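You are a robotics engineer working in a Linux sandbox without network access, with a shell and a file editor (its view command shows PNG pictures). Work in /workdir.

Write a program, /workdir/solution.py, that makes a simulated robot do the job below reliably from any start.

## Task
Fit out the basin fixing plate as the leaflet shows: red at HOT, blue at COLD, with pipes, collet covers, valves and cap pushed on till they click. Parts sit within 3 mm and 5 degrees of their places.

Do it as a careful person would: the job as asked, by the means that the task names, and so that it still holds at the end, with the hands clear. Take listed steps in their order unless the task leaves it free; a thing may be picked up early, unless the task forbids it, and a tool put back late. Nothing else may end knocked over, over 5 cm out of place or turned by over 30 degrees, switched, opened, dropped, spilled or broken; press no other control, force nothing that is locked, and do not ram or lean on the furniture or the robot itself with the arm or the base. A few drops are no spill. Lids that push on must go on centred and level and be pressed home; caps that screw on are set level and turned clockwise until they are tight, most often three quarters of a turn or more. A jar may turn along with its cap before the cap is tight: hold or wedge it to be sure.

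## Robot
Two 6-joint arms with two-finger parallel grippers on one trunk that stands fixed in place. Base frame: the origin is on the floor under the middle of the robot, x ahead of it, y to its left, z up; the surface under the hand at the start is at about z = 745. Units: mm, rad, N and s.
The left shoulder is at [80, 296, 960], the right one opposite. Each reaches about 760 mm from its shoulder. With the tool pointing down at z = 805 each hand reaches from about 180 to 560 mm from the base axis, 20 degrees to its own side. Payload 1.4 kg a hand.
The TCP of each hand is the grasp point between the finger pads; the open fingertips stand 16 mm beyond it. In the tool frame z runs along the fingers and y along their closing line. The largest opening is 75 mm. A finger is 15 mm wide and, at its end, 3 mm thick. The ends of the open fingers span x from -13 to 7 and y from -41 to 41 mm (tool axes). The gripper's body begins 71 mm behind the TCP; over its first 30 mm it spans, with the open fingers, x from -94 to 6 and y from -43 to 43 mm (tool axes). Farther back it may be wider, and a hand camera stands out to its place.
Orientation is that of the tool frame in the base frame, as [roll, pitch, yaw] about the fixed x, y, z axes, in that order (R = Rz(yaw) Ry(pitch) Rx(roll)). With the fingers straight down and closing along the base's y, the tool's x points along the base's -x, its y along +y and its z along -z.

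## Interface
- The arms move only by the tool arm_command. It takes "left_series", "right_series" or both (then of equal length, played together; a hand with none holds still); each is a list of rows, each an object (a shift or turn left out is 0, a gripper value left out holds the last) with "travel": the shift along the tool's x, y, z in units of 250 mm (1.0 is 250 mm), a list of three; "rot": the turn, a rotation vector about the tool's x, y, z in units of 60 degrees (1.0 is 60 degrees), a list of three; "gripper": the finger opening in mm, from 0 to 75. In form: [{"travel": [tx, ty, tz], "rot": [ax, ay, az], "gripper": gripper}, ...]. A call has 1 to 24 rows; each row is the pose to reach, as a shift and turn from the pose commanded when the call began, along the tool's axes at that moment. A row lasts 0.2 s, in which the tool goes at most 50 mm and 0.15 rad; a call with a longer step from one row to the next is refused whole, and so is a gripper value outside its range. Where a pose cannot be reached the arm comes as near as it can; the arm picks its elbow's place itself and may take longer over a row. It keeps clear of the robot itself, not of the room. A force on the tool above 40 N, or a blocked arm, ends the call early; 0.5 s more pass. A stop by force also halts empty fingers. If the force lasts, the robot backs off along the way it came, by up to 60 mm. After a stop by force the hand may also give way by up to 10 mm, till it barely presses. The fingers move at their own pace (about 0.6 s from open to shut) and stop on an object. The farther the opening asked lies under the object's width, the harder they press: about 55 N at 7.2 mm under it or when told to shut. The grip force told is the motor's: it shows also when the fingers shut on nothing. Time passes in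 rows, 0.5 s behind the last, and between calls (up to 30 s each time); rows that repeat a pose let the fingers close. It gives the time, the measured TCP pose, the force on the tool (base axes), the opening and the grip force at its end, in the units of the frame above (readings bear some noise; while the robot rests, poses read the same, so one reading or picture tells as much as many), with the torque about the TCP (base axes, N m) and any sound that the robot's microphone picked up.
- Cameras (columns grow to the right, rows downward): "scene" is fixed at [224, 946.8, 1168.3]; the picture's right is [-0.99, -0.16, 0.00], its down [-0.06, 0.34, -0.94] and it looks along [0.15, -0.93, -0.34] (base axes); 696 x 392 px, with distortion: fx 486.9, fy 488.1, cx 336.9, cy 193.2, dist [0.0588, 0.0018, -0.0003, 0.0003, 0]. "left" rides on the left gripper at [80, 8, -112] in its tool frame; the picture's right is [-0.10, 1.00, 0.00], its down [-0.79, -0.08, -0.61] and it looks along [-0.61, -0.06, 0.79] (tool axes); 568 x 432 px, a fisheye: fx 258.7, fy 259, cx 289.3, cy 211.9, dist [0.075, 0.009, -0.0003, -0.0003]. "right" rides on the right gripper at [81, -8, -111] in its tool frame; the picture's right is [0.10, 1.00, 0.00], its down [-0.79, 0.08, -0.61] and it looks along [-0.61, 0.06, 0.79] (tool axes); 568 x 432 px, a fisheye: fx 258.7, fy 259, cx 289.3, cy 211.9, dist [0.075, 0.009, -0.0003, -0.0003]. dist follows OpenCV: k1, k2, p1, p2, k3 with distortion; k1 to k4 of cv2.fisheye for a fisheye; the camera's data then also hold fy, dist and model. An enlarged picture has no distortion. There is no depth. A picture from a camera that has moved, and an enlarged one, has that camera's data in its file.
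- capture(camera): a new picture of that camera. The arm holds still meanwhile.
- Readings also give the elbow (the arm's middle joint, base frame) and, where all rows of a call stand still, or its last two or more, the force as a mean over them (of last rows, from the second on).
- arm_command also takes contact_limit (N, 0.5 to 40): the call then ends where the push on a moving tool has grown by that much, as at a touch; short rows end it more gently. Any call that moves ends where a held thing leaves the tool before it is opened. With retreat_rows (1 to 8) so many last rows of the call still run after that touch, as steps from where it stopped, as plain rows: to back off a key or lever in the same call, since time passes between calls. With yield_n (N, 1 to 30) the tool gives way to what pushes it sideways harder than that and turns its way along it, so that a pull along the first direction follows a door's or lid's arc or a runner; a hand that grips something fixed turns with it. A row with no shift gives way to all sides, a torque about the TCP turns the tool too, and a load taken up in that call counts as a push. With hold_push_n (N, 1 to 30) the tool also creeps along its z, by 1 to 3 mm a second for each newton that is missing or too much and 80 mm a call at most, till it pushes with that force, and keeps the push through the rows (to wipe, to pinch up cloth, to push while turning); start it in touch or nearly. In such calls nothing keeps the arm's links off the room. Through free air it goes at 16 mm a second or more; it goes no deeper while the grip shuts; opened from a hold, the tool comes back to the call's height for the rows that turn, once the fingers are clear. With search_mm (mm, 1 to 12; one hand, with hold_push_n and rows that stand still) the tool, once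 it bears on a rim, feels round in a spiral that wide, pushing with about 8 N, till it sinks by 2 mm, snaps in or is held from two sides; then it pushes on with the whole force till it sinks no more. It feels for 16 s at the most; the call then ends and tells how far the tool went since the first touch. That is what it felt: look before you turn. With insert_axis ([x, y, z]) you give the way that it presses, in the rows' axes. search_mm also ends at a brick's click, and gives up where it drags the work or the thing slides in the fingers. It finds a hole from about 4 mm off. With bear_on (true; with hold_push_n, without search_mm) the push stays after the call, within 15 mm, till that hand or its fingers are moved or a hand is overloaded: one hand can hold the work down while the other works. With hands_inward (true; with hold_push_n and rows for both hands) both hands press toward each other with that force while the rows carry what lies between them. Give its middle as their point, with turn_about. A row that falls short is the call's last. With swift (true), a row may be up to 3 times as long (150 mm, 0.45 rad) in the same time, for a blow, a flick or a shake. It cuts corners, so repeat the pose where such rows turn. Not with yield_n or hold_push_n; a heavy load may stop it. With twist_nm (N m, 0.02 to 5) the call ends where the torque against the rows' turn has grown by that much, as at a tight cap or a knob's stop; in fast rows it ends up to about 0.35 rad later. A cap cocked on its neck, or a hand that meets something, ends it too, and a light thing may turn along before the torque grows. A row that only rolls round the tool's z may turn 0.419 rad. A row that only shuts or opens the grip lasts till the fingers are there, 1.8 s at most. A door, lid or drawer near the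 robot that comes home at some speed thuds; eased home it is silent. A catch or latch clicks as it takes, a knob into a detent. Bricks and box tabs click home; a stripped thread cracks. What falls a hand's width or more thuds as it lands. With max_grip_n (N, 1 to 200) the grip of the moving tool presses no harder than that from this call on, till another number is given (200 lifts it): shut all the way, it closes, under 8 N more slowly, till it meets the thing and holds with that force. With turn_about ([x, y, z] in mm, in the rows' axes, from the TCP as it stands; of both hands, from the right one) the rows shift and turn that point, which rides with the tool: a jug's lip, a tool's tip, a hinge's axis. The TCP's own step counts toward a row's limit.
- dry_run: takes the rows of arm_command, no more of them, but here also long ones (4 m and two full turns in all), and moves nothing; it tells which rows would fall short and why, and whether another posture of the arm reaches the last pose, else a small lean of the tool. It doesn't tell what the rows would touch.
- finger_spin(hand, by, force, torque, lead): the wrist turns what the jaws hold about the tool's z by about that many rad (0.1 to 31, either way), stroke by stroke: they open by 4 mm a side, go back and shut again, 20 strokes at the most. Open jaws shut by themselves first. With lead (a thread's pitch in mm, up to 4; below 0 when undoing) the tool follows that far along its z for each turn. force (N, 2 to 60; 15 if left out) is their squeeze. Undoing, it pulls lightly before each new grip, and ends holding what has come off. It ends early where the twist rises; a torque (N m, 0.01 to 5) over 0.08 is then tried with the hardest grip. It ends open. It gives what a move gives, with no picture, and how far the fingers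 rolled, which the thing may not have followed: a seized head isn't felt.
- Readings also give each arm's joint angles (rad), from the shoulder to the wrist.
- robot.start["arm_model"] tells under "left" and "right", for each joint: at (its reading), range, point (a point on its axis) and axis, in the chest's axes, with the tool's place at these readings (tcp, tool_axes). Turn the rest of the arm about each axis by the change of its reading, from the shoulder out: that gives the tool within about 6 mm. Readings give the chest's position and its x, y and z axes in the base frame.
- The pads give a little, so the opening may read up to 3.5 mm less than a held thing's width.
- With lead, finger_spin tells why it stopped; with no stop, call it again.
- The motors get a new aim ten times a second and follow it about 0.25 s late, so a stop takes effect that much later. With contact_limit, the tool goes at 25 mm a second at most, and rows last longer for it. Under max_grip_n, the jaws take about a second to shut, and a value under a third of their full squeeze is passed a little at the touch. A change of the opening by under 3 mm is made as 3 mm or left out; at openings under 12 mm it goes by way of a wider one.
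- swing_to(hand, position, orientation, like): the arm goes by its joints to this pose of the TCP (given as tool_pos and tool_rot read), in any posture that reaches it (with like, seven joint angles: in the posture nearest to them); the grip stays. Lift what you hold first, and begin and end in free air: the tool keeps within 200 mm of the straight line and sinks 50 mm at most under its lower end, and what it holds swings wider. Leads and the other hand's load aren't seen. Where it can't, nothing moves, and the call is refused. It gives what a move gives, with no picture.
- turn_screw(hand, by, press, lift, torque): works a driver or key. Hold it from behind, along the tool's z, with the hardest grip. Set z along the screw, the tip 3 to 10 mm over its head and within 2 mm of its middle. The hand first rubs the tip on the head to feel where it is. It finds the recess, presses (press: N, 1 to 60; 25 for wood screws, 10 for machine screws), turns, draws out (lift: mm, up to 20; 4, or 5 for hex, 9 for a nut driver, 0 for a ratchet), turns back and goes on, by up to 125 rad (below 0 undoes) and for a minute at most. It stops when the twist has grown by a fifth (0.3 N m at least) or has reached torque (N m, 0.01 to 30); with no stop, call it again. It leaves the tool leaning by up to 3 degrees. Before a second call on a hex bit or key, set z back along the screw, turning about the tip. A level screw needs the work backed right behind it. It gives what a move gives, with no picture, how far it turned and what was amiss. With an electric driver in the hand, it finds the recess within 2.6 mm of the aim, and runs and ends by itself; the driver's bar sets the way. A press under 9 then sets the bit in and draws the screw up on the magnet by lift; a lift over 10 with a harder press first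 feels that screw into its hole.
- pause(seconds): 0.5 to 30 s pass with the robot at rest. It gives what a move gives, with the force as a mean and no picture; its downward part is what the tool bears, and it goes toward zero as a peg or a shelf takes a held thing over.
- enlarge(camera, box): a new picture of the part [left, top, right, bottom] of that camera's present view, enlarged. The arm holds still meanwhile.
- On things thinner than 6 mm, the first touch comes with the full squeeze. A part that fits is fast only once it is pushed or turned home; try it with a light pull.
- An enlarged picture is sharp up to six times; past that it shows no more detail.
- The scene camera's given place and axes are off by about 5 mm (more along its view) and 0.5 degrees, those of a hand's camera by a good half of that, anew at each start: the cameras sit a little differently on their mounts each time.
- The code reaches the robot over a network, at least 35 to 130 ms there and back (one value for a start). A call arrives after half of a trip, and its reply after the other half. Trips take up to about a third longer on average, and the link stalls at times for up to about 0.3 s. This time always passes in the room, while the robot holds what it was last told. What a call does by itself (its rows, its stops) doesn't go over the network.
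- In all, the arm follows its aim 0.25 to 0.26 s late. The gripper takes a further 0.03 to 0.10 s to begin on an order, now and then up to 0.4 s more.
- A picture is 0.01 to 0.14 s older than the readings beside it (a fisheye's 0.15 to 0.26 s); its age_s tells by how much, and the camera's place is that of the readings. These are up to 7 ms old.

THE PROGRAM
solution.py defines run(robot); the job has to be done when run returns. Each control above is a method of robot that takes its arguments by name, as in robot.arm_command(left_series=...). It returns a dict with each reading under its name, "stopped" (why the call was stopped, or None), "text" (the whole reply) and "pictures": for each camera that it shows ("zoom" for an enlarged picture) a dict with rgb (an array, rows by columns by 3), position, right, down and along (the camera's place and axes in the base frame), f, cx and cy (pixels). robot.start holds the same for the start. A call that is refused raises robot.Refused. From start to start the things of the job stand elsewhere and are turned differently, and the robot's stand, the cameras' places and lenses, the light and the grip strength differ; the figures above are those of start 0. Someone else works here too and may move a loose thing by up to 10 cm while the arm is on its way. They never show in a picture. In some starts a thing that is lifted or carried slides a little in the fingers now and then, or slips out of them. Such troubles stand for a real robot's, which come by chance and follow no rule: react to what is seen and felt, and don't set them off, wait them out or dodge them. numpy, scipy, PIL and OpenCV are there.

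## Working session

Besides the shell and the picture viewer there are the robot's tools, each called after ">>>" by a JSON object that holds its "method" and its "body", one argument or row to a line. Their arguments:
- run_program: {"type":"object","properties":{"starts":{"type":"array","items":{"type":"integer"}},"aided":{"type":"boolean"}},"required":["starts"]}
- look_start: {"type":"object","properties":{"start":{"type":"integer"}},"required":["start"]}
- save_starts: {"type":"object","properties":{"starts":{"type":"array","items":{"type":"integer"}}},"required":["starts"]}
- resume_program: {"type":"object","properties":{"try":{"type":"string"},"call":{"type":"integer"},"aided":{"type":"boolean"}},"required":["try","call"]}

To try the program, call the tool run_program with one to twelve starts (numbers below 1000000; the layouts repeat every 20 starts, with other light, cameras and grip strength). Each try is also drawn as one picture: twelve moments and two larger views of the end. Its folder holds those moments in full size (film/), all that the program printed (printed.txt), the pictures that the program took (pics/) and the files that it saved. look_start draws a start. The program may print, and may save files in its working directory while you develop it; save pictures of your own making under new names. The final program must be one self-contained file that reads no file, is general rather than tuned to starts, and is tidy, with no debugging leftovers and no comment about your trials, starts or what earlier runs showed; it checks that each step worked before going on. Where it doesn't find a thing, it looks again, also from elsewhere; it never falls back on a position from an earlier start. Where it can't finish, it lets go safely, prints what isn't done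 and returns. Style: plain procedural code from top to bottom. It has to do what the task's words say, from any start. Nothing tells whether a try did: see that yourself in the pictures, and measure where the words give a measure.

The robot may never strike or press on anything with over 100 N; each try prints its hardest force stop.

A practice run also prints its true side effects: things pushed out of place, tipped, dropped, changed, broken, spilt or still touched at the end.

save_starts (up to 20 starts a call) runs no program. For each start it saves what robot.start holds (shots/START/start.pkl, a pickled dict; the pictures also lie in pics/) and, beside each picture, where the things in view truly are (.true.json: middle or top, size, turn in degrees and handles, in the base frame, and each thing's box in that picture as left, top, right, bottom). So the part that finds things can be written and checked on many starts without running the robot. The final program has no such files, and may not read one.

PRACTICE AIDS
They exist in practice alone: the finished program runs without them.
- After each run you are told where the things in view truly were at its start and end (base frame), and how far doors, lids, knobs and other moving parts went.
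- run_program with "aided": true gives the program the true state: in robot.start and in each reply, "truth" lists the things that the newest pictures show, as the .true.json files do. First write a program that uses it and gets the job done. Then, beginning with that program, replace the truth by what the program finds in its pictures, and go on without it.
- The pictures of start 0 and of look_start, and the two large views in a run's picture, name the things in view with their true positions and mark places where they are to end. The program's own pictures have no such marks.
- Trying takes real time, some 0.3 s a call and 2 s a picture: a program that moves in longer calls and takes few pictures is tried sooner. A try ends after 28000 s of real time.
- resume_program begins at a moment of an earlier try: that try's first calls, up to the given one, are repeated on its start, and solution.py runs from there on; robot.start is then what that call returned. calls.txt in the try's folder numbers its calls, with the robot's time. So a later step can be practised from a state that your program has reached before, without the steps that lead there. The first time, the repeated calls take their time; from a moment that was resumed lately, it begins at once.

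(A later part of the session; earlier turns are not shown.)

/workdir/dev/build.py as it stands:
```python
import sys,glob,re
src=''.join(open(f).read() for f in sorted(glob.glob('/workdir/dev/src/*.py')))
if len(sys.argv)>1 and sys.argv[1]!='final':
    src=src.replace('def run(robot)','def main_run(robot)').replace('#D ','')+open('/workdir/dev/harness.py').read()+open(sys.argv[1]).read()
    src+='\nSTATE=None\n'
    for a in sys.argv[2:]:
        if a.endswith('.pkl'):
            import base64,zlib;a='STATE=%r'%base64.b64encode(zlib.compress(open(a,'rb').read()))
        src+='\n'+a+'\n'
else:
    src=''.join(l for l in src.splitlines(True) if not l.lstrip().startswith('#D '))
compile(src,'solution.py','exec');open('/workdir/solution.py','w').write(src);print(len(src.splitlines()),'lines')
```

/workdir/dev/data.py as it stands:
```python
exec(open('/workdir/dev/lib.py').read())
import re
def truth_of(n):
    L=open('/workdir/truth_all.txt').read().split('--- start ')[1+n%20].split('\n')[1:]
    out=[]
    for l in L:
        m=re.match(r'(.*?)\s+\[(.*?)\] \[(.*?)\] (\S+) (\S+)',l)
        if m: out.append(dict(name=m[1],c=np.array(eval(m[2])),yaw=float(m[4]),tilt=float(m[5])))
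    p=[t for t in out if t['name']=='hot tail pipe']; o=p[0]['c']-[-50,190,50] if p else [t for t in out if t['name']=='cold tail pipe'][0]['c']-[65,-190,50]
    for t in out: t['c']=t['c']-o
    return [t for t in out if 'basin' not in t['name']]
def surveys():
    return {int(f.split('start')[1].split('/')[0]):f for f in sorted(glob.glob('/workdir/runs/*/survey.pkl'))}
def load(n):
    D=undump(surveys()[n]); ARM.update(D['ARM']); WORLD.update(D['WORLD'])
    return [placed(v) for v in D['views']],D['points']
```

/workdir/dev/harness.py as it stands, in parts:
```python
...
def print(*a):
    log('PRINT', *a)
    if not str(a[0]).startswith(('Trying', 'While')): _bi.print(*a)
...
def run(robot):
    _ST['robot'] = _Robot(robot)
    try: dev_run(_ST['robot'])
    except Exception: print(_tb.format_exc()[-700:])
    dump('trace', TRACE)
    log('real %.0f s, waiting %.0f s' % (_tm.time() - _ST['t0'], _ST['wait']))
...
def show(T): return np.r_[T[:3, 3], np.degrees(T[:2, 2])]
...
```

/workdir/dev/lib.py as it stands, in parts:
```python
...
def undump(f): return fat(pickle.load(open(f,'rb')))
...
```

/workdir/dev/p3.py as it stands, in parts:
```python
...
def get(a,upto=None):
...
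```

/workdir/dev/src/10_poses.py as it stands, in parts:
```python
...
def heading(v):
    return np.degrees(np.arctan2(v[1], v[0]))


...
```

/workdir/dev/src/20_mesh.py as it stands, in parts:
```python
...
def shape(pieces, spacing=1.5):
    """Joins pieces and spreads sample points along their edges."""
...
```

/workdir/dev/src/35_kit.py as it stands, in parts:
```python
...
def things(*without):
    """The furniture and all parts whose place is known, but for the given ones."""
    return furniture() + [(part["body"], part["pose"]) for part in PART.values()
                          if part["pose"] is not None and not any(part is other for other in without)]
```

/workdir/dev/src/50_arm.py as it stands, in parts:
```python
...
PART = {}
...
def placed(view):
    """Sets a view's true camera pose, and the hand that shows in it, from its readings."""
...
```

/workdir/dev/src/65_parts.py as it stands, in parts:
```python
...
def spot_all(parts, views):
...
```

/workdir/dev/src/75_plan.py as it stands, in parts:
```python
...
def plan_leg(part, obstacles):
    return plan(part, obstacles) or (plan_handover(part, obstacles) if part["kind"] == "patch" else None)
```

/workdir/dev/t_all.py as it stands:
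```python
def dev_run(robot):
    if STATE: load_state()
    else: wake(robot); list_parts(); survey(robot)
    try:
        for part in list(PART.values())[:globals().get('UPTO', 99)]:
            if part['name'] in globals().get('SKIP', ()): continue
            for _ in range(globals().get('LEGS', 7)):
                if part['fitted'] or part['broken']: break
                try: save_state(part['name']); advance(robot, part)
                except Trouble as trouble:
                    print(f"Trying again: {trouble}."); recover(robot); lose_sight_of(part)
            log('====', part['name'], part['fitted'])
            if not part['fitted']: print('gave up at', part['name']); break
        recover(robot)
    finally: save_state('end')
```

```bash
cd /workdir && cat > dev/s1.py <<'EOF'
# search test: python3 dev/s1.py RUNDIR N
import sys; a=sys.argv[1:]; sys.argv=sys.argv[:1]
exec(open('/workdir/dev/p3.py').read())
log=lambda *a:_bi.print(*a)
get('runs/%s/state_search_%s.pkl'%(a[0],a[1])); D=undump('/workdir/runs/%s/search_%s.pkl'%(a[0],a[1])); views=[placed(v) for v in D['views']]
part=PART[D['name']]; log(len(views),'last',show(part['last'])); spot_all([part],views); log(part['pose'] is not None and (show(part['pose']),heading(part['pose'][:3,0])))
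EOF
python3 dev/s1.py 022_start13 601; cat > /tmp/prof.py <<'EOF'
import sys; sys.argv=sys.argv[:1]
exec(open('/workdir/dev/p3.py').read())
log=lambda *a:_bi.print(*a)
get('runs/022_start14/state_waste_pipe_211.pkl'); import cProfile,pstats
cProfile.run('plan_leg(PART["waste pipe"],things(PART["waste pipe"]))','/tmp/prof')
pstats.Stats('/tmp/prof').sort_stats('cumtime').print_stats(14)
EOF
python3 /tmp/prof.py | cut -c1-150 | tail -22
```

```text
3 last [ -4.2 -68.4 115.4  -6.9   0.8]
   variants [(-32.1, 0.14), (-27.7, 0.14), (-20.8, 0.16)]
   variants [(-0.0, 0.19), (-0.0, 0.19), (-0.0, 0.19)]
spot blue valve [(0.11, 0.99, [-123, -507, 22], 6), (0.11, 0.61, [35, 177, 17], 81), (0.1, 0.77, [158, -53, 17], 88), (0.09, 0.78, [154, -46, 16], 90), (0.09, 0.73, [121, -142, 32], 10)] [0.16, 0.19]
   variants [(-18.2, 0.22), (-19.5, 0.22), (-19.3, 0.22)]
   variants [(0.0, 0.27), (0.9, 0.26), (0.8, 0.26)]
spot blue valve [(0.15, 0.74, [29, -90, 107], 7), (0.14, 0.62, [17, 206, 32], 72), (0.12, 0.68, [-60, 15, 33], 90), (0.11, 0.7, [-52, 16, 35], 73), (0.11, 0.7, [-54, -93, 31], 78)] [0.22, 0.26]
   variants [(169.8, 0.46), (171.6, 0.46), (204.8, 0.5)]
spot on axis blue valve 0.4954175496363171 0.7864420287526905 [ -1.5 -69.5 104.8   0.9   0.2] -27.392608570933366
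  found blue valve 0.4154175496363171
(array([  0.1, -69.6, 104.8,   0. ,   0. ]), np.float64(-27.388697358202286))
         7039450 function calls (7039442 primitive calls) in 24.646 seconds

   Ordered by: cumulative time
   List reduced from 157 to 14 due to restriction <14>

   ncalls  tottime  percall  cumtime  percall filename:lineno(function)
        1    0.000    0.000   24.646   24.646 {built-in method builtins.exec}
        1    0.000    0.000   24.646   24.646 <string>:1(<module>)
        1    0.001    0.001   24.646   24.646 /workdir/dev/src/75_plan.py:258(plan_leg)
        1    5.840    5.840   24.645   24.645 /workdir/dev/src/75_plan.py:173(plan)
     1347    0.020    0.000   16.622    0.012 /workdir/dev/src/75_plan.py:196(check)
     1164    0.068    0.000   16.600    0.014 /workdir/dev/src/75_plan.py:108(grip_room)
     4710    0.247    0.000   14.373    0.003 /workdir/dev/src/75_plan.py:19(room)
     9421    3.903    0.000   11.712    0.001 /workdir/dev/src/20_mesh.py:108(clearance)
   365045    7.195    0.000    7.195    0.000 {method 'reduce' of 'numpy.ufunc' objects}
   250206    0.103    0.000    2.801    0.000 {method 'sum' of 'numpy.ndarray' objects}
    70155    0.035    0.000    2.503    0.000 {method 'max' of 'numpy.ndarray' objects}
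    25780    0.027    0.000    1.966    0.000 {method 'min' of 'numpy.ndarray' objects}
```

```bash
cd /workdir && python3 dev/build.py dev/t_all.py LEGS=7 && python3 dev/mock.py 2 2>&1 | tail -3
```

```text
2085 lines
    n=int(sys.argv[1]); D=pickle.load(open('/tmp/parts_%d.pkl'%n,'rb')); S=pickle.load(open('/workdir/runs/014_start0/state_red_pipe_49.pkl','rb'))
                                      ~~~~^^^^^^^^^^^^^^^^^^^^^^^^^^^^
FileNotFoundError: [Errno 2] No such file or directory: '/tmp/parts_2.pkl'
```

```bash
cd /workdir && ls /tmp/parts_*; timeout 500 python3 dev/mock.py 0 2>&1 | tail -3
```

```text
/tmp/parts_0.pkl
/tmp/parts_15.pkl
/tmp/parts_21.pkl
/tmp/parts_22.pkl
/tmp/parts_23.pkl
/tmp/parts_24.pkl
/tmp/parts_25.pkl
/tmp/parts_26.pkl
/tmp/parts_28.pkl
/tmp/parts_29.pkl
/tmp/parts_30.pkl
/tmp/parts_31.pkl
/tmp/parts_32.pkl
0 done [] calls 338 136s
```

>>> {"method": "run_program", "body": {
  "starts": [42,45,46,47,48,49,50,51,52,53,54,55]
}}

```text
start 42: the program ran to its end; ended at 934 s after 425 calls; force stops 0; side effects: none; picture: runs/023_start42/film.png
truly, at the start (base frame, mm): chrome pipe rose middle [534.0, 402.0, 763.0], turned 146.0 degrees; chrome pipe rose middle [339.0, 4.0, 751.0], turned 158.0 degrees; moisture board patch middle [640.0, 310.0, 779.0], turned -90.0 degrees; waste pipe collar middle [516.0, -173.0, 762.0], turned -83.0 degrees; hot tail pipe middle [530.0, 210.0, 807.0], turned -90.0 degrees; hot collet cover middle [421.0, -204.0, 762.0], turned -97.0 degrees; hot stop valve middle [392.0, 301.0, 759.0], turned -151.0 degrees; cold tail pipe middle [645.0, -170.0, 807.0], turned -90.0 degrees; cold collet cover middle [321.0, 162.0, 750.0], turned 113.0 degrees; cold stop valve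 middle [534.0, -315.0, 788.0], turned -90.0 degrees; waste tail pipe middle [630.0, -245.0, 802.0], turned -90.0 degrees; waste test cap middle [602.0, -321.0, 767.0], turned 120.0 degrees; basin tails board middle [560.0, 20.0, 762.0], turned -90.0 degrees; basin fixing plate middle [580.0, 20.0, 798.0], turned -90.0 degrees
truly, at the end (base frame, mm): chrome pipe rose middle [580.0, 89.0, 839.0], turned 137.0 degrees; chrome pipe rose middle [579.0, -50.0, 839.0], turned 115.0 degrees; moisture board patch middle [580.0, 19.0, 827.0], turned -90.0 degrees; waste pipe collar middle [580.0, 20.0, 839.0], turned -79.0 degrees; hot tail pipe middle [580.0, 90.0, 833.0], turned -115.0 degrees; hot collet cover middle [580.0, 90.0, 812.0], turned -51.0 degrees; hot stop valve middle [574.0, 90.0, 892.0], turned -91.0 degrees; cold tail pipe middle [580.0, -50.0, 833.0], turned -71.0 degrees; cold collet cover middle [580.0, -50.0, 812.0], turned 83.0 degrees; cold stop valve middle [573.0, -50.0, 892.0], turned -90.0 degrees; waste tail pipe middle [580.0, 20.0, 828.0], turned -59.0 degrees; waste test cap middle [580.0, 20.0, 864.0], turned 122.0 degrees

start 45: the program ran to its end; ended at 624 s after 247 calls; force stops 0; side effects: tails cold cover on the floor; picture: runs/023_start45/film.png
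truly, at the start (base frame, mm): chrome pipe rose middle [502.0, 301.0, 763.0], turned 2.0 degrees; chrome pipe rose middle [336.0, 15.0, 751.0], turned 62.0 degrees; moisture board patch middle [640.0, 260.0, 779.0], turned -90.0 degrees; waste pipe collar middle [525.0, -215.0, 762.0], turned -104.0 degrees; hot tail pipe middle [530.0, 160.0, 807.0], turned -90.0 degrees; hot collet cover middle [334.0, -335.0, 750.0], turned -57.0 degrees; hot stop valve middle [391.0, 240.0, 759.0], turned -11.0 degrees; cold tail pipe middle [645.0, -220.0, 807.0], turned -90.0 degrees; cold collet cover middle [414.0, 124.0, 758.0], turned 128.0 degrees; cold stop valve middle [532.0, -480.0, 766.0], turned -91.0 degrees; waste tail pipe middle [630.0, -295.0, 802.0], turned -90.0 degrees; waste test cap middle [607.0, -367.0, 767.0], turned 100.0 degrees; basin tails board middle [560.0, -30.0, 762.0], turned -90.0 degrees; basin fixing plate middle [580.0, -30.0, 798.0], turned -90.0 degrees
truly, at the end (base frame, mm): chrome pipe rose middle [502.0, 301.0, 763.0], turned 2.0 degrees; chrome pipe rose middle [336.0, 15.0, 751.0], turned 62.0 degrees; moisture board patch middle [640.0, 260.0, 779.0], turned -90.0 degrees; waste pipe collar middle [525.0, -215.0, 762.0], turned -104.0 degrees; hot tail pipe middle [579.0, 40.0, 833.0], turned -96.0 degrees; hot collet cover middle [579.0, 40.0, 812.0], turned 20.0 degrees; cold tail pipe middle [580.0, -100.0, 833.0], turned -74.0 degrees; cold stop valve middle [533.0, -480.0, 766.0], turned -91.0 degrees; waste tail pipe middle [630.0, -295.0, 802.0], turned -90.0 degrees; waste test cap middle [607.0, -367.0, 767.0], turned 100.0 degrees; basin fixing plate middle [580.0, -30.0, 798.0], turned -90.0 degrees; basin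 tails board middle [560.0, -30.0, 762.0], turned -90.0 degrees; basin leaflet middle [850.0, 18.0, 878.0], turned -92.0 degrees
gave up at blue collet cover

start 46: the program ran to its end; ended at 724 s after 252 calls; force stops 0; side effects: none; picture: runs/023_start46/film.png
truly, at the start (base frame, mm): chrome pipe rose middle [524.0, 361.0, 763.0], turned 26.0 degrees; chrome pipe rose middle [447.0, -66.0, 763.0], turned 44.0 degrees; moisture board patch middle [640.0, 310.0, 779.0], turned -90.0 degrees; waste pipe collar middle [549.0, -192.0, 762.0], turned -8.0 degrees; hot tail pipe middle [530.0, 210.0, 807.0], turned -90.0 degrees; hot collet cover middle [458.0, -219.0, 762.0], turned -146.0 degrees; hot stop valve middle [378.0, 249.0, 759.0], turned 169.0 degrees; cold tail pipe middle [645.0, -170.0, 807.0], turned -90.0 degrees; cold collet cover middle [462.0, 174.0, 762.0], turned -93.0 degrees; cold stop valve middle [569.0, -379.0, 771.0], turned -7.0 degrees; waste tail pipe middle [649.0, -213.0, 773.0], turned 60.0 degrees; waste test cap middle [663.0, -306.0, 767.0], turned -170.0 degrees; basin tails board middle [560.0, 20.0, 762.0], turned -90.0 degrees; basin fixing plate middle [580.0, 20.0, 798.0], turned -90.0 degrees
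truly, at the end (base frame, mm): chrome pipe rose middle [524.0, 361.0, 763.0], turned 26.0 degrees; chrome pipe rose middle [447.0, -66.0, 763.0], turned 44.0 degrees; moisture board patch middle [640.0, 310.0, 779.0], turned -90.0 degrees; waste pipe collar middle [549.0, -192.0, 762.0], turned -8.0 degrees; hot tail pipe middle [580.0, 90.0, 833.0], turned -103.0 degrees; hot collet cover middle [580.0, 90.0, 812.0], turned -84.0 degrees; hot stop valve middle [378.0, 249.0, 759.0], turned 169.0 degrees; cold tail pipe middle [580.0, -50.0, 833.0], turned -71.0 degrees; cold collet cover middle [580.0, -50.0, 812.0], turned -109.0 degrees; cold stop valve middle [569.0, -379.0, 771.0], turned -5.0 degrees; waste tail pipe middle [369.0, -157.0, 787.0], turned 105.0 degrees; waste test cap middle [663.0, -306.0, 767.0], turned -170.0 degrees
gave up at waste pipe

start 47: the program ran to its end; ended at 1120 s after 486 calls; force stops 0; side effects: none; picture: runs/023_start47/film.png
truly, at the start (base frame, mm): chrome pipe rose middle [455.0, 277.0, 763.0], turned 75.0 degrees; chrome pipe rose middle [324.0, -100.0, 751.0], turned 22.0 degrees; moisture board patch middle [590.0, 310.0, 779.0], turned -90.0 degrees; waste pipe collar middle [507.0, -171.0, 762.0], turned 85.0 degrees; hot tail pipe middle [480.0, 210.0, 807.0], turned -90.0 degrees; hot collet cover middle [389.0, -286.0, 762.0], turned -149.0 degrees; hot stop valve middle [338.0, 330.0, 762.0], turned 85.0 degrees; cold tail pipe middle [595.0, -170.0, 807.0], turned -90.0 degrees; cold collet cover middle [278.0, 158.0, 750.0], turned -97.0 degrees; cold stop valve middle [477.0, -382.0, 771.0], turned -13.0 degrees; waste tail pipe middle [620.0, -251.0, 773.0], turned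 175.0 degrees; waste test cap middle [620.0, -318.0, 767.0], turned -15.0 degrees; basin tails board middle [510.0, 20.0, 762.0], turned -90.0 degrees; basin fixing plate middle [530.0, 20.0, 798.0], turned -90.0 degrees
truly, at the end (base frame, mm): chrome pipe rose middle [530.0, 89.0, 839.0], turned 99.0 degrees; chrome pipe rose middle [530.0, -50.0, 839.0], turned 12.0 degrees; moisture board patch middle [531.0, 19.0, 827.0], turned -90.0 degrees; waste pipe collar middle [531.0, 20.0, 839.0], turned 69.0 degrees; hot tail pipe middle [530.0, 90.0, 833.0], turned -98.0 degrees; hot collet cover middle [530.0, 90.0, 812.0], turned -111.0 degrees; hot stop valve middle [524.0, 90.0, 892.0], turned -91.0 degrees; cold tail pipe middle [530.0, -50.0, 833.0], turned -90.0 degrees; cold collet cover middle [530.0, -50.0, 812.0], turned -112.0 degrees; cold stop valve middle [524.0, -50.0, 892.0], turned -89.0 degrees; waste tail pipe middle [530.0, 20.0, 828.0], turned -177.0 degrees; waste test cap middle [530.0, 20.0, 864.0], turned -7.0 degrees

start 48: the program ran to its end; ended at 931 s after 381 calls; force stops 0; side effects: tails patch broken; picture: runs/023_start48/film.png
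truly, at the start (base frame, mm): chrome pipe rose middle [470.0, 503.0, 763.0], turned -56.0 degrees; chrome pipe rose middle [355.0, -46.0, 758.0], turned 96.0 degrees; moisture board patch middle [590.0, 410.0, 779.0], turned -90.0 degrees; waste pipe collar middle [467.0, -286.0, 762.0], turned 92.0 degrees; hot tail pipe middle [480.0, 310.0, 807.0], turned -90.0 degrees; hot collet cover middle [432.0, -112.0, 762.0], turned 121.0 degrees; hot stop valve middle [403.0, 365.0, 771.0], turned 28.0 degrees; cold tail pipe middle [595.0, -70.0, 807.0], turned -90.0 degrees; cold collet cover middle [281.0, 183.0, 750.0], turned 167.0 degrees; cold stop valve middle [484.0, -215.0, 788.0], turned -90.0 degrees; waste tail pipe middle [550.0, -195.0, 773.0], turned -153.0 degrees; waste test cap middle [573.0, -300.0, 767.0], turned -150.0 degrees; basin fixing plate middle [530.0, 120.0, 798.0], turned -90.0 degrees; basin tails board middle [510.0, 120.0, 762.0], turned -90.0 degrees
truly, at the end (base frame, mm): chrome pipe rose middle [470.0, 503.0, 763.0], turned -56.0 degrees; moisture board patch middle [7145.0, -3604.0, -60000.0], turned 126.0 degrees; waste pipe collar middle [467.0, -286.0, 762.0], turned 92.0 degrees; hot tail pipe middle [530.0, 190.0, 833.0], turned -111.0 degrees; hot collet cover middle [530.0, 190.0, 812.0], turned 170.0 degrees; hot stop valve middle [403.0, 365.0, 771.0], turned 27.0 degrees; cold tail pipe middle [530.0, 50.0, 833.0], turned -87.0 degrees; cold collet cover middle [530.0, 50.0, 812.0], turned -169.0 degrees; cold stop valve middle [484.0, -215.0, 788.0], turned -90.0 degrees; waste tail pipe middle [530.0, 120.0, 828.0], turned -93.0 degrees; waste test cap middle [573.0, -300.0, 767.0], turned -150.0 degrees
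gave up at patch

start 49: the program ran to its end; ended at 1082 s after 505 calls; force stops 0; side effects: none; picture: runs/023_start49/film.png
truly, at the start (base frame, mm): chrome pipe rose middle [448.0, 286.0, 763.0], turned 127.0 degrees; chrome pipe rose middle [394.0, -165.0, 763.0], turned -91.0 degrees; moisture board patch middle [590.0, 260.0, 779.0], turned -90.0 degrees; waste pipe collar middle [581.0, -458.0, 762.0], turned -100.0 degrees; hot tail pipe middle [480.0, 160.0, 807.0], turned -90.0 degrees; hot collet cover middle [458.0, -270.0, 762.0], turned 64.0 degrees; hot stop valve middle [343.0, 284.0, 759.0], turned 56.0 degrees; cold tail pipe middle [595.0, -220.0, 807.0], turned -90.0 degrees; cold collet cover middle [297.0, 89.0, 750.0], turned -133.0 degrees; cold stop valve middle [483.0, -344.0, 772.0], turned 16.0 degrees; waste tail pipe middle [613.0, -315.0, 773.0], turned 116.0 degrees; waste test cap middle [551.0, -352.0, 767.0], turned -9.0 degrees; basin tails board middle [510.0, -30.0, 762.0], turned -90.0 degrees; basin fixing plate middle [530.0, -30.0, 798.0], turned -90.0 degrees
truly, at the end (base frame, mm): chrome pipe rose middle [530.0, -100.0, 839.0], turned 62.0 degrees; chrome pipe rose middle [529.0, 40.0, 839.0], turned -59.0 degrees; moisture board patch middle [530.0, -31.0, 827.0], turned -90.0 degrees; waste pipe collar middle [529.0, -29.0, 839.0], turned -75.0 degrees; hot tail pipe middle [530.0, 40.0, 833.0], turned -100.0 degrees; hot collet cover middle [530.0, 40.0, 812.0], turned 93.0 degrees; hot stop valve middle [524.0, 40.0, 892.0], turned -90.0 degrees; cold tail pipe middle [530.0, -100.0, 833.0], turned -71.0 degrees; cold collet cover middle [530.0, -100.0, 812.0], turned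 168.0 degrees; cold stop valve middle [524.0, -100.0, 892.0], turned -90.0 degrees; waste tail pipe middle [530.0, -30.0, 828.0], turned -73.0 degrees; waste test cap middle [530.0, -30.0, 864.0], turned 3.0 degrees

start 50: the program ran to its end; ended at 1233 s after 543 calls; force stops 0; side effects: none; picture: runs/023_start50/film.png
truly, at the start (base frame, mm): chrome pipe rose middle [452.0, 322.0, 763.0], turned 114.0 degrees; chrome pipe rose middle [254.0, -28.0, 751.0], turned 138.0 degrees; moisture board patch middle [590.0, 260.0, 779.0], turned -90.0 degrees; waste pipe collar middle [564.0, -342.0, 762.0], turned 176.0 degrees; hot tail pipe middle [480.0, 160.0, 807.0], turned -90.0 degrees; hot collet cover middle [316.0, -255.0, 750.0], turned -138.0 degrees; hot stop valve middle [378.0, 266.0, 770.0], turned -141.0 degrees; cold tail pipe middle [595.0, -220.0, 807.0], turned -90.0 degrees; cold collet cover middle [277.0, 69.0, 750.0], turned -112.0 degrees; cold stop valve middle [510.0, -399.0, 771.0], turned -43.0 degrees; waste tail pipe middle [557.0, -249.0, 773.0], turned -97.0 degrees; waste test cap middle [596.0, -420.0, 767.0], turned -36.0 degrees; basin fixing plate middle [530.0, -30.0, 798.0], turned -90.0 degrees; basin tails board middle [510.0, -30.0, 762.0], turned -90.0 degrees
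truly, at the end (base frame, mm): chrome pipe rose middle [531.0, 40.0, 839.0], turned 87.0 degrees; chrome pipe rose middle [529.0, -100.0, 839.0], turned 77.0 degrees; moisture board patch middle [531.0, -30.0, 827.0], turned -90.0 degrees; waste pipe collar middle [530.0, -31.0, 839.0], turned 179.0 degrees; hot tail pipe middle [530.0, 40.0, 833.0], turned -88.0 degrees; hot collet cover middle [530.0, 40.0, 812.0], turned -158.0 degrees; hot stop valve middle [524.0, 40.0, 892.0], turned -91.0 degrees; cold tail pipe middle [530.0, -100.0, 833.0], turned -66.0 degrees; cold collet cover middle [530.0, -100.0, 812.0], turned -139.0 degrees; cold stop valve middle [524.0, -100.0, 892.0], turned -90.0 degrees; waste tail pipe middle [530.0, -30.0, 828.0], turned -120.0 degrees; waste test cap middle [530.0, -30.0, 864.0], turned -20.0 degrees

start 51: the program ran to its end; ended at 1125 s after 488 calls; force stops 0; side effects: none; picture: runs/023_start51/film.png
truly, at the start (base frame, mm): chrome pipe rose middle [482.0, 348.0, 763.0], turned 68.0 degrees; chrome pipe rose middle [278.0, -8.0, 751.0], turned 5.0 degrees; moisture board patch middle [590.0, 260.0, 779.0], turned -90.0 degrees; waste pipe collar middle [488.0, -355.0, 762.0], turned 129.0 degrees; hot tail pipe middle [480.0, 160.0, 807.0], turned -90.0 degrees; hot collet cover middle [360.0, -255.0, 757.0], turned 152.0 degrees; hot stop valve middle [297.0, 257.0, 759.0], turned 124.0 degrees; cold tail pipe middle [595.0, -220.0, 807.0], turned -90.0 degrees; cold collet cover middle [381.0, 174.0, 762.0], turned 100.0 degrees; cold stop valve middle [478.0, -438.0, 771.0], turned 136.0 degrees; waste tail pipe middle [580.0, -295.0, 802.0], turned -90.0 degrees; waste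 test cap middle [574.0, -437.0, 767.0], turned -144.0 degrees; basin fixing plate middle [530.0, -30.0, 798.0], turned -90.0 degrees; basin tails board middle [510.0, -30.0, 762.0], turned -90.0 degrees
truly, at the end (base frame, mm): chrome pipe rose middle [530.0, 40.0, 839.0], turned 44.0 degrees; chrome pipe rose middle [530.0, -100.0, 839.0], turned -43.0 degrees; moisture board patch middle [530.0, -30.0, 827.0], turned -90.0 degrees; waste pipe collar middle [530.0, -30.0, 839.0], turned 153.0 degrees; hot stop valve middle [524.0, 40.0, 892.0], turned -90.0 degrees; cold tail pipe middle [530.0, -100.0, 833.0], turned -70.0 degrees; cold stop valve middle [305.0, -433.0, 759.0], turned 21.0 degrees; waste tail pipe middle [530.0, -30.0, 828.0], turned -74.0 degrees; waste test cap middle [574.0, -437.0, 767.0], turned -144.0 degrees
gave up at blue valve

start 52: the program ran to its end; ended at 1317 s after 562 calls; force stops 0; side effects: none; picture: runs/023_start52/film.png
truly, at the start (base frame, mm): chrome pipe rose middle [499.0, 370.0, 763.0], turned -116.0 degrees; chrome pipe rose middle [308.0, -90.0, 751.0], turned -17.0 degrees; moisture board patch middle [590.0, 310.0, 779.0], turned -90.0 degrees; waste pipe collar middle [534.0, -187.0, 762.0], turned -134.0 degrees; hot tail pipe middle [480.0, 210.0, 807.0], turned -90.0 degrees; hot collet cover middle [363.0, -293.0, 758.0], turned 95.0 degrees; hot stop valve middle [306.0, 314.0, 759.0], turned 109.0 degrees; cold collet cover middle [377.0, 205.0, 762.0], turned -5.0 degrees; cold stop valve middle [471.0, -402.0, 770.0], turned -141.0 degrees; waste tail pipe middle [607.0, -303.0, 773.0], turned 40.0 degrees; waste test cap middle [616.0, -416.0, 767.0], turned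 72.0 degrees; basin fixing plate middle [530.0, 20.0, 798.0], turned -90.0 degrees; basin tails board middle [510.0, 20.0, 762.0], turned -90.0 degrees
truly, at the end (base frame, mm): chrome pipe rose middle [530.0, 89.0, 839.0], turned -124.0 degrees; chrome pipe rose middle [530.0, -50.0, 839.0], turned -49.0 degrees; moisture board patch middle [529.0, 20.0, 827.0], turned 90.0 degrees; waste pipe collar middle [531.0, 20.0, 839.0], turned -130.0 degrees; hot stop valve middle [524.0, 90.0, 892.0], turned -90.0 degrees; cold tail pipe middle [530.0, -50.0, 833.0], turned -83.0 degrees; cold stop valve middle [524.0, -50.0, 892.0], turned -89.0 degrees; waste tail pipe middle [530.0, 20.0, 828.0], turned 178.0 degrees; waste test cap middle [530.0, 20.0, 864.0], turned 86.0 degrees

start 53: the program ran to its end; ended at 1233 s after 551 calls; force stops 0; side effects: none; picture: runs/023_start53/film.png
truly, at the start (base frame, mm): chrome pipe rose middle [518.0, 471.0, 763.0], turned 135.0 degrees; chrome pipe rose middle [415.0, -59.0, 761.0], turned 141.0 degrees; moisture board patch middle [640.0, 410.0, 779.0], turned -90.0 degrees; waste pipe collar middle [523.0, -141.0, 762.0], turned 20.0 degrees; hot tail pipe middle [530.0, 310.0, 807.0], turned -90.0 degrees; hot collet cover middle [411.0, -192.0, 757.0], turned -28.0 degrees; hot stop valve middle [390.0, 365.0, 764.0], turned -156.0 degrees; cold tail pipe middle [645.0, -70.0, 807.0], turned -90.0 degrees; cold collet cover middle [287.0, 224.0, 750.0], turned -136.0 degrees; cold stop valve middle [525.0, -292.0, 771.0], turned -45.0 degrees; waste tail pipe middle [630.0, -145.0, 802.0], turned -90.0 degrees; waste test cap middle [665.0, -240.0, 767.0], turned 169.0 degrees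; basin tails board middle [560.0, 120.0, 762.0], turned -90.0 degrees; basin fixing plate middle [580.0, 120.0, 798.0], turned -90.0 degrees
truly, at the end (base frame, mm): chrome pipe rose middle [580.0, 189.0, 839.0], turned 114.0 degrees; chrome pipe rose middle [580.0, 49.0, 839.0], turned -81.0 degrees; moisture board patch middle [578.0, 120.0, 827.0], turned 90.0 degrees; waste pipe collar middle [579.0, 119.0, 839.0], turned 59.0 degrees; hot tail pipe middle [579.0, 189.0, 833.0], turned -116.0 degrees; hot collet cover middle [579.0, 189.0, 812.0], turned 113.0 degrees; hot stop valve middle [573.0, 189.0, 892.0], turned -90.0 degrees; cold tail pipe middle [579.0, 49.0, 833.0], turned -88.0 degrees; cold collet cover middle [579.0, 49.0, 812.0], turned -89.0 degrees; cold stop valve middle [573.0, 49.0, 892.0], turned -90.0 degrees; waste tail pipe middle [579.0, 119.0, 828.0], turned -24.0 degrees; waste test cap middle [579.0, 119.0, 864.0], turned -108.0 degrees

start 54: the program ran to its end; ended at 1005 s after 423 calls; force stops 0; side effects: none; picture: runs/023_start54/film.png
truly, at the start (base frame, mm): chrome pipe rose middle [447.0, 411.0, 763.0], turned -168.0 degrees; chrome pipe rose middle [295.0, -74.0, 751.0], turned 62.0 degrees; moisture board patch middle [590.0, 360.0, 779.0], turned -90.0 degrees; waste pipe collar middle [658.0, -244.0, 760.0], turned -25.0 degrees; hot tail pipe middle [480.0, 260.0, 807.0], turned -90.0 degrees; hot collet cover middle [344.0, -170.0, 750.0], turned -136.0 degrees; hot stop valve middle [310.0, 325.0, 759.0], turned -156.0 degrees; cold tail pipe middle [595.0, -120.0, 807.0], turned -90.0 degrees; cold collet cover middle [274.0, 185.0, 750.0], turned -126.0 degrees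; cold stop valve middle [485.0, -344.0, 771.0], turned -143.0 degrees; waste tail pipe middle [613.0, -163.0, 773.0], turned 40.0 degrees; waste test cap middle [562.0, -286.0, 767.0], turned -36.0 degrees; basin fixing plate middle [530.0, 70.0, 798.0], turned -90.0 degrees; basin tails board middle [510.0, 70.0, 762.0], turned -90.0 degrees
truly, at the end (base frame, mm): chrome pipe rose middle [528.0, 140.0, 839.0], turned 176.0 degrees; chrome pipe rose middle [530.0, 0.0, 839.0], turned 87.0 degrees; moisture board patch middle [530.0, 71.0, 827.0], turned 90.0 degrees; waste pipe collar middle [659.0, -244.0, 760.0], turned -25.0 degrees; hot tail pipe middle [529.0, 140.0, 833.0], turned -102.0 degrees; hot collet cover middle [529.0, 140.0, 812.0], turned -113.0 degrees; hot stop valve middle [310.0, 325.0, 759.0], turned -156.0 degrees; cold tail pipe middle [529.0, 0.0, 833.0], turned -79.0 degrees; cold collet cover middle [529.0, 0.0, 812.0], turned -158.0 degrees; cold stop valve middle [485.0, -345.0, 771.0], turned -143.0 degrees; waste tail pipe middle [529.0, 70.0, 828.0], turned -46.0 degrees; waste test cap middle [562.0, -286.0, 767.0], turned -36.0 degrees
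gave up at collar

start 55: the program ran to its end; ended at 1072 s after 478 calls; force stops 0; side effects: none; picture: runs/023_start55/film.png
truly, at the start (base frame, mm): chrome pipe rose middle [514.0, 220.0, 763.0], turned -138.0 degrees; chrome pipe rose middle [345.0, -94.0, 757.0], turned 172.0 degrees; moisture board patch middle [590.0, 260.0, 779.0], turned -90.0 degrees; waste pipe collar middle [496.0, -449.0, 762.0], turned -91.0 degrees; hot tail pipe middle [480.0, 160.0, 807.0], turned -90.0 degrees; hot collet cover middle [300.0, -277.0, 750.0], turned -115.0 degrees; hot stop valve middle [321.0, 250.0, 759.0], turned 163.0 degrees; cold tail pipe middle [595.0, -220.0, 807.0], turned -90.0 degrees; cold collet cover middle [341.0, 200.0, 750.0], turned -87.0 degrees; cold stop valve middle [484.0, -365.0, 788.0], turned -90.0 degrees; waste tail pipe middle [580.0, -295.0, 802.0], turned -90.0 degrees; waste test cap middle [609.0, -406.0, 767.0], turned -123.0 degrees; basin fixing plate middle [530.0, -30.0, 798.0], turned -90.0 degrees; basin tails board middle [510.0, -30.0, 762.0], turned -90.0 degrees
truly, at the end (base frame, mm): chrome pipe rose middle [530.0, 39.0, 839.0], turned -133.0 degrees; chrome pipe rose middle [530.0, -99.0, 839.0], turned 73.0 degrees; moisture board patch middle [530.0, -30.0, 827.0], turned 90.0 degrees; waste pipe collar middle [531.0, -30.0, 839.0], turned -69.0 degrees; hot tail pipe middle [530.0, 40.0, 833.0], turned -84.0 degrees; hot collet cover middle [530.0, 40.0, 812.0], turned -145.0 degrees; hot stop valve middle [524.0, 40.0, 892.0], turned -90.0 degrees; cold tail pipe middle [530.0, -100.0, 833.0], turned -79.0 degrees; cold collet cover middle [530.0, -100.0, 812.0],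 turned -170.0 degrees; cold stop valve middle [524.0, -100.0, 892.0], turned -90.0 degrees; waste tail pipe middle [530.0, -30.0, 828.0], turned -77.0 degrees; waste test cap middle [530.0, -30.0, 864.0], turned -117.0 degrees
```

```bash
cd /workdir && python3 dev/sm.py 023
```

```text
-- 42 repi@49: l30t!hhh | blpi@83: r38t!h | recoco@111: l38t!h | blcoco@139: r30t!h | wapi@170: r38t!h | pa@206: l90tth | horo@243: l38th | coro@266: r38th | co@293: r45th | reva@323: l-52> l38t!h | blva@370: r38t!h | ca@398: r45t!h  | end 425
-- 45 repi@49: l30t!h | blpi@84: r38t!hh | recoco@114: r45t!h | blcoco@143: r30<169 the blue collet cover cannot be held upright ><170 While clearing the right hand: a place is out><171 While clearing the right hand: a place is out><172 While clearing the right hand: a place is out>S<182 no grip was found for the blue collet cover.><184 While clearing the right hand: a place is out><185 While clearing the right hand: a place is out><186 While clearing the right hand: a place is out>{188 heard: thud, thud, thud']}S<193 no grip was found for the blue collet cover.><193 While clearing the right hand: a place is out><194 While clearing the right hand: a place is out><195 While clearing the right hand: a place is out>S l-30>S r-30>S r-30>S<238 no grip was found for the blue collet cover.><238 While clearing the right hand: a place is out><239 While clearing the right hand: a place is out><240 While clearing the right hand: a place is out>{241 right OOR: row 1 (row 1: joint 4 at it} FAIL <241 gave up at blue collet cover><242 While clearing the right hand: a place is out>{243 right OOR: row 1 (row 1: the arm can't}<244 While clearing the right hand: a place is out>{245 right OOR: row 1 (row 1: joint 4 at it}<246 While clearing the right hand: a place is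 out>{247 right OOR: row 1 (row 1: joint 4 at it} | end 247
-- 46 repi@49: l30t!h | blpi@72: r38t!h | recoco@108: l45t!h | blcoco@146: r38t!h | wapi@174: r128><177 no grip was found for the waste pipe.>S r128><190 no grip was found for the waste pipe.>S r128> l60>S l52> FAIL <250 gave up at waste pipe> | end 252
-- 47 repi@49: l23t!h | blpi@78: r30t!h | recoco@108: r38t!h | blcoco@135: r23t!h | wapi@162: r-90> r45t!hhhh | pa@222: l90tth | horo@258: l38th | coro@283: r30th | co@321: r38th | reva@343: l-75> r52> r53> l30t!h | blva@420: r45t!h | ca@451: r38t!h  | end 486
-- 48 repi@49: l15t!h | blpi@70: r38t!hhh | recoco@108: l23t!h | blcoco@133: l23t!h | wapi@164: r68> l30t!h | pa@221: Htttttttt<352 the patch does not go on.><352 While clearing the right hand: a place is out><353 While clearing the right hand: a place is out><354 While clearing the right hand: a place is out>SS{377 heard: crash, thud']}<377 the patch broke.>{379 right OOR: row 3 (row 3: joint 4 at it} FAIL <381 gave up at patch> | end 381
-- 49 repi@50: l30t!h | blpi@78: r23ttt!h | recoco@147: r38t!h | blcoco@171: r23t!h | wapi@203: r-38t!h | pa@232: l90tth | horo@271: l38th | coro@298: l45th | co@335: r30th | reva@373: l68> l30t!h | blva@427: r-60> r30t!h | ca@478: r30t!h  | end 505
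-- 50 repi@49: l23t!h | blpi@77: r23t!h | recoco@124: r30tt!h | blcoco@177: r23t!h | wapi@202: r105> r68> r30t!h | pa@268: l90tth | horo@306: l30th | coro@341: r23th | co@364: r30th | reva@392: l-97> l-97> l-38> l30t!h | blva@463: r-45> r23t!h | ca@512: r30t!h  | end 543
-- 51 repi@50: l23t!h | blpi@80: r23t!h | recoco@113: r-15> l23t!h | blcoco@168: r30t!h | wapi@197: r23t!hhhh r30PPhhhh | pa@265: l90tth | horo@298: l30th | coro@319: r23th | co@348: r30th | reva@368: l60>S l60> l30t!h | blva@432: r68>S r68> r68><451 no grip was found for the blue valve.>S r68> r90> r45 FAIL <486 gave up at blue valve> | end 488
-- 52 repi@50: l23t!h | blpi@82: r30tt!h | recoco@134: r-23> l38S l23t!h | blcoco@189: l38t!h | wapi@217: r-52> l30t!hhh | pa@274: Htth | horo@320: l23th | coro@348: r30th | co@374: r38th | reva@401: l60>{410 stopped in row 6 (left hand): the held}<410 the red valve slipped out of the fingers.>S l53> l30t!h | blva@473: r-45> r30t!h | ca@527: r38t!h  | end 562
-- 53 repi@49: l30t!h | blpi@75: r45tt!h | recoco@131: l45 l30t!h | blcoco@162: l38t!h | wapi@189: r38> l30t!h | pa@246: Htt{292 right OOR: row 1 (row 1: the arm can't}h | horo@296: l30th | coro@322: l38th | co@354: l45th | reva@384: l60> l30t!h | blva@446: r-38> l38t!h | ca@498: r45> l30t!h  | end 551
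-- 54 repi@50: l23t!hh | blpi@91: r38t!h | recoco@124: l23t!h | blcoco@156: r30t!h | wapi@186: r-38> l23t!hhh | pa@244: Htt{294 right OOR: row 1 (row 1: the arm can't}h | horo@298: l23th | coro@339: l30th | co@372:<362 no grip was found for the collar.>S r45S<382 no grip was found for the collar.>S r-30>S<402 no grip was found for the collar.>S<411 no grip was found for the collar.>S<421 no grip was found for the collar.> FAIL <423 gave up at collar> | end 423
-- 55 repi@50: l23t!h | blpi@85: r23t!h | recoco@111: r38t!h | blcoco@138: l-7> r23t!h | wapi@188: r30tt!h | pa@226: Htth | horo@283: l30th | coro@310: r-15th | co@340: r30th | reva@368: l68> l30t!h | blva@417: r23t!h | ca@445: r30t!h  | end 478
```

```bash
cd /workdir && cat dev/lg.sh; W=190 dev/lg.sh 023_start45 143 190 | grep -v "settle [1-9]" | head -60; ls runs/023_start45/v01[4-8]*
```

```text
#!/bin/bash
# dev/lg.sh RUN from to
awk -v a=${2:-0} -v b=${3:-99999} '{ if (match($0,/^\[[0-9]+/)) n=substr($0,2,RLENGTH-1)+0; if (n>=a && n<=b) print }' /workdir/runs/$1/log.txt | grep -v "variants\|spot \|found \|settle [0-9]\|travel " | cut -c1-${W:-200}
[143 332s]   anchor 0.55 [-0.9  0.3  0.7] 0.59 [-0.2 -0.3 -0.1]
[143 332s]   home? red collet cover 0.59 [-0.1 -0.   0.2 -0.2 -0. ] twist 60.29
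[143 332s] ==== red collet cover True
[143 332s] plan blue collet cover 5.29 [('right', 30, 'seat')] spots 37
[146 340s]   confirm blue collet cover 0.41 0.84 [-163.5  155.6   -5.9  -13.5    4.8] moved [ 4.1 10.2]
[152 352s]   at grasp [-0.6 -0.4 -0.2] 1.35 [-0.4 -0.4  0.6]
[153 353s]    gripped [-163.4  155.5   -6.   -12.6    4.2] F [0.9 1.9 0.4] lag [-2.2  6.8 -3.  16.6 -5.6 -4.6] w 28.1
[154 356s]    lifted [-165.6  153.2   29.1  -12.1    4.8] F [-0.4  0.9 -3.8] lag [ -1.1 -32.2 -15.9  11.6  -3.4  -2.2] w 28.1
[159 363s]   anchor 0.58 [-0.3 -0.   0.2] 0.56 [-0.1 -0.3 -0.2]
[159 363s]   in hand [0.28, 0.33] shift [-1.4 -0.8  2. ] turn [ -0.9 -26.9  -5. ]
[159 363s]   seat 0.63 [ -0.2 -70.2  28.8  -0.2  -0.1] moved [-0.  -0.2  0.6]
[169 390s]   settled [13.  24.  13.3] 43.92
[169 390s] PRINT Trying again: the blue collet cover cannot be held upright over its seat.
[170 393s]    regained right [ -3.4   1.9 -12.5  10.5  -9.   -9.1]
[170 393s] PRINT While clearing the right hand: a place is out of reach.
[171 394s] PRINT While clearing the right hand: a place is out of reach.
[172 398s] PRINT While clearing the right hand: a place is out of reach.
[184 437s] PRINT While clearing the right hand: a place is out of reach.
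[185 442s] PRINT While clearing the right hand: a place is out of reach.
[186 446s] PRINT While clearing the right hand: a place is out of reach.
[188 455s]    >> arm_command {} ['heard: thud, thud, thud']
runs/023_start45/v0143_home_right.jpg
runs/023_start45/v0143_home_scene.jpg
runs/023_start45/v0146_confirm_right.jpg
runs/023_start45/v0146_confirm_scene.jpg
runs/023_start45/v0159_hover_right.jpg
runs/023_start45/v0159_hover_scene.jpg
runs/023_start45/v0159_inhand_right.jpg
runs/023_start45/v0159_inhand_scene.jpg
```

```bash
cd /workdir && cat > dev/vf.py <<'EOF'
# montage of given files: python3 dev/vf.py cols size files...
import sys,cv2,numpy as np
cols,size=int(sys.argv[1]),int(sys.argv[2]); ims=[cv2.imread(f) for f in sys.argv[3:]]
ims=[cv2.resize(i,None,fx=size/max(i.shape[:2]),fy=size/max(i.shape[:2]),interpolation=cv2.INTER_AREA) for i in ims]
ims=[(255*(i/255.)**0.8).astype(np.uint8) for i in ims]
h=max(i.shape[0] for i in ims);w=max(i.shape[1] for i in ims);M=np.zeros(((len(ims)+cols-1)//cols*h,cols*w,3),np.uint8)
for k,i in enumerate(ims): M[k//cols*h:k//cols*h+i.shape[0],k%cols*w:k%cols*w+i.shape[1]]=i
cv2.imwrite('/tmp/m.png',M)
EOF
python3 dev/vf.py 2 500 runs/023_start45/v0146* runs/023_start45/v0159_inhand*; grep -h "blue collet" runs/023_start45/log.txt | head -5 | cut -c1-250
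```

```text
[48 106s] spot blue collet cover [(0.52, 1.0, [-166, 154, 2], 2), (0.46, 0.85, [-166, 154, 0], 24), (0.4, 0.85, [-165, 157, -3], 127), (0.33, 0.84, [-55, -447, 0], 22), (0.24, 0.61, [-62, -450, 0], 45)] [0.53, 0.56]
[48 106s]   found blue collet cover 0.53
[143 332s] plan blue collet cover 5.29 [('right', 30, 'seat')] spots 37
[146 340s]   confirm blue collet cover 0.41 0.84 [-163.5  155.6   -5.9  -13.5    4.8] moved [ 4.1 10.2]
[169 390s] PRINT Trying again: the blue collet cover cannot be held upright over its seat.
```

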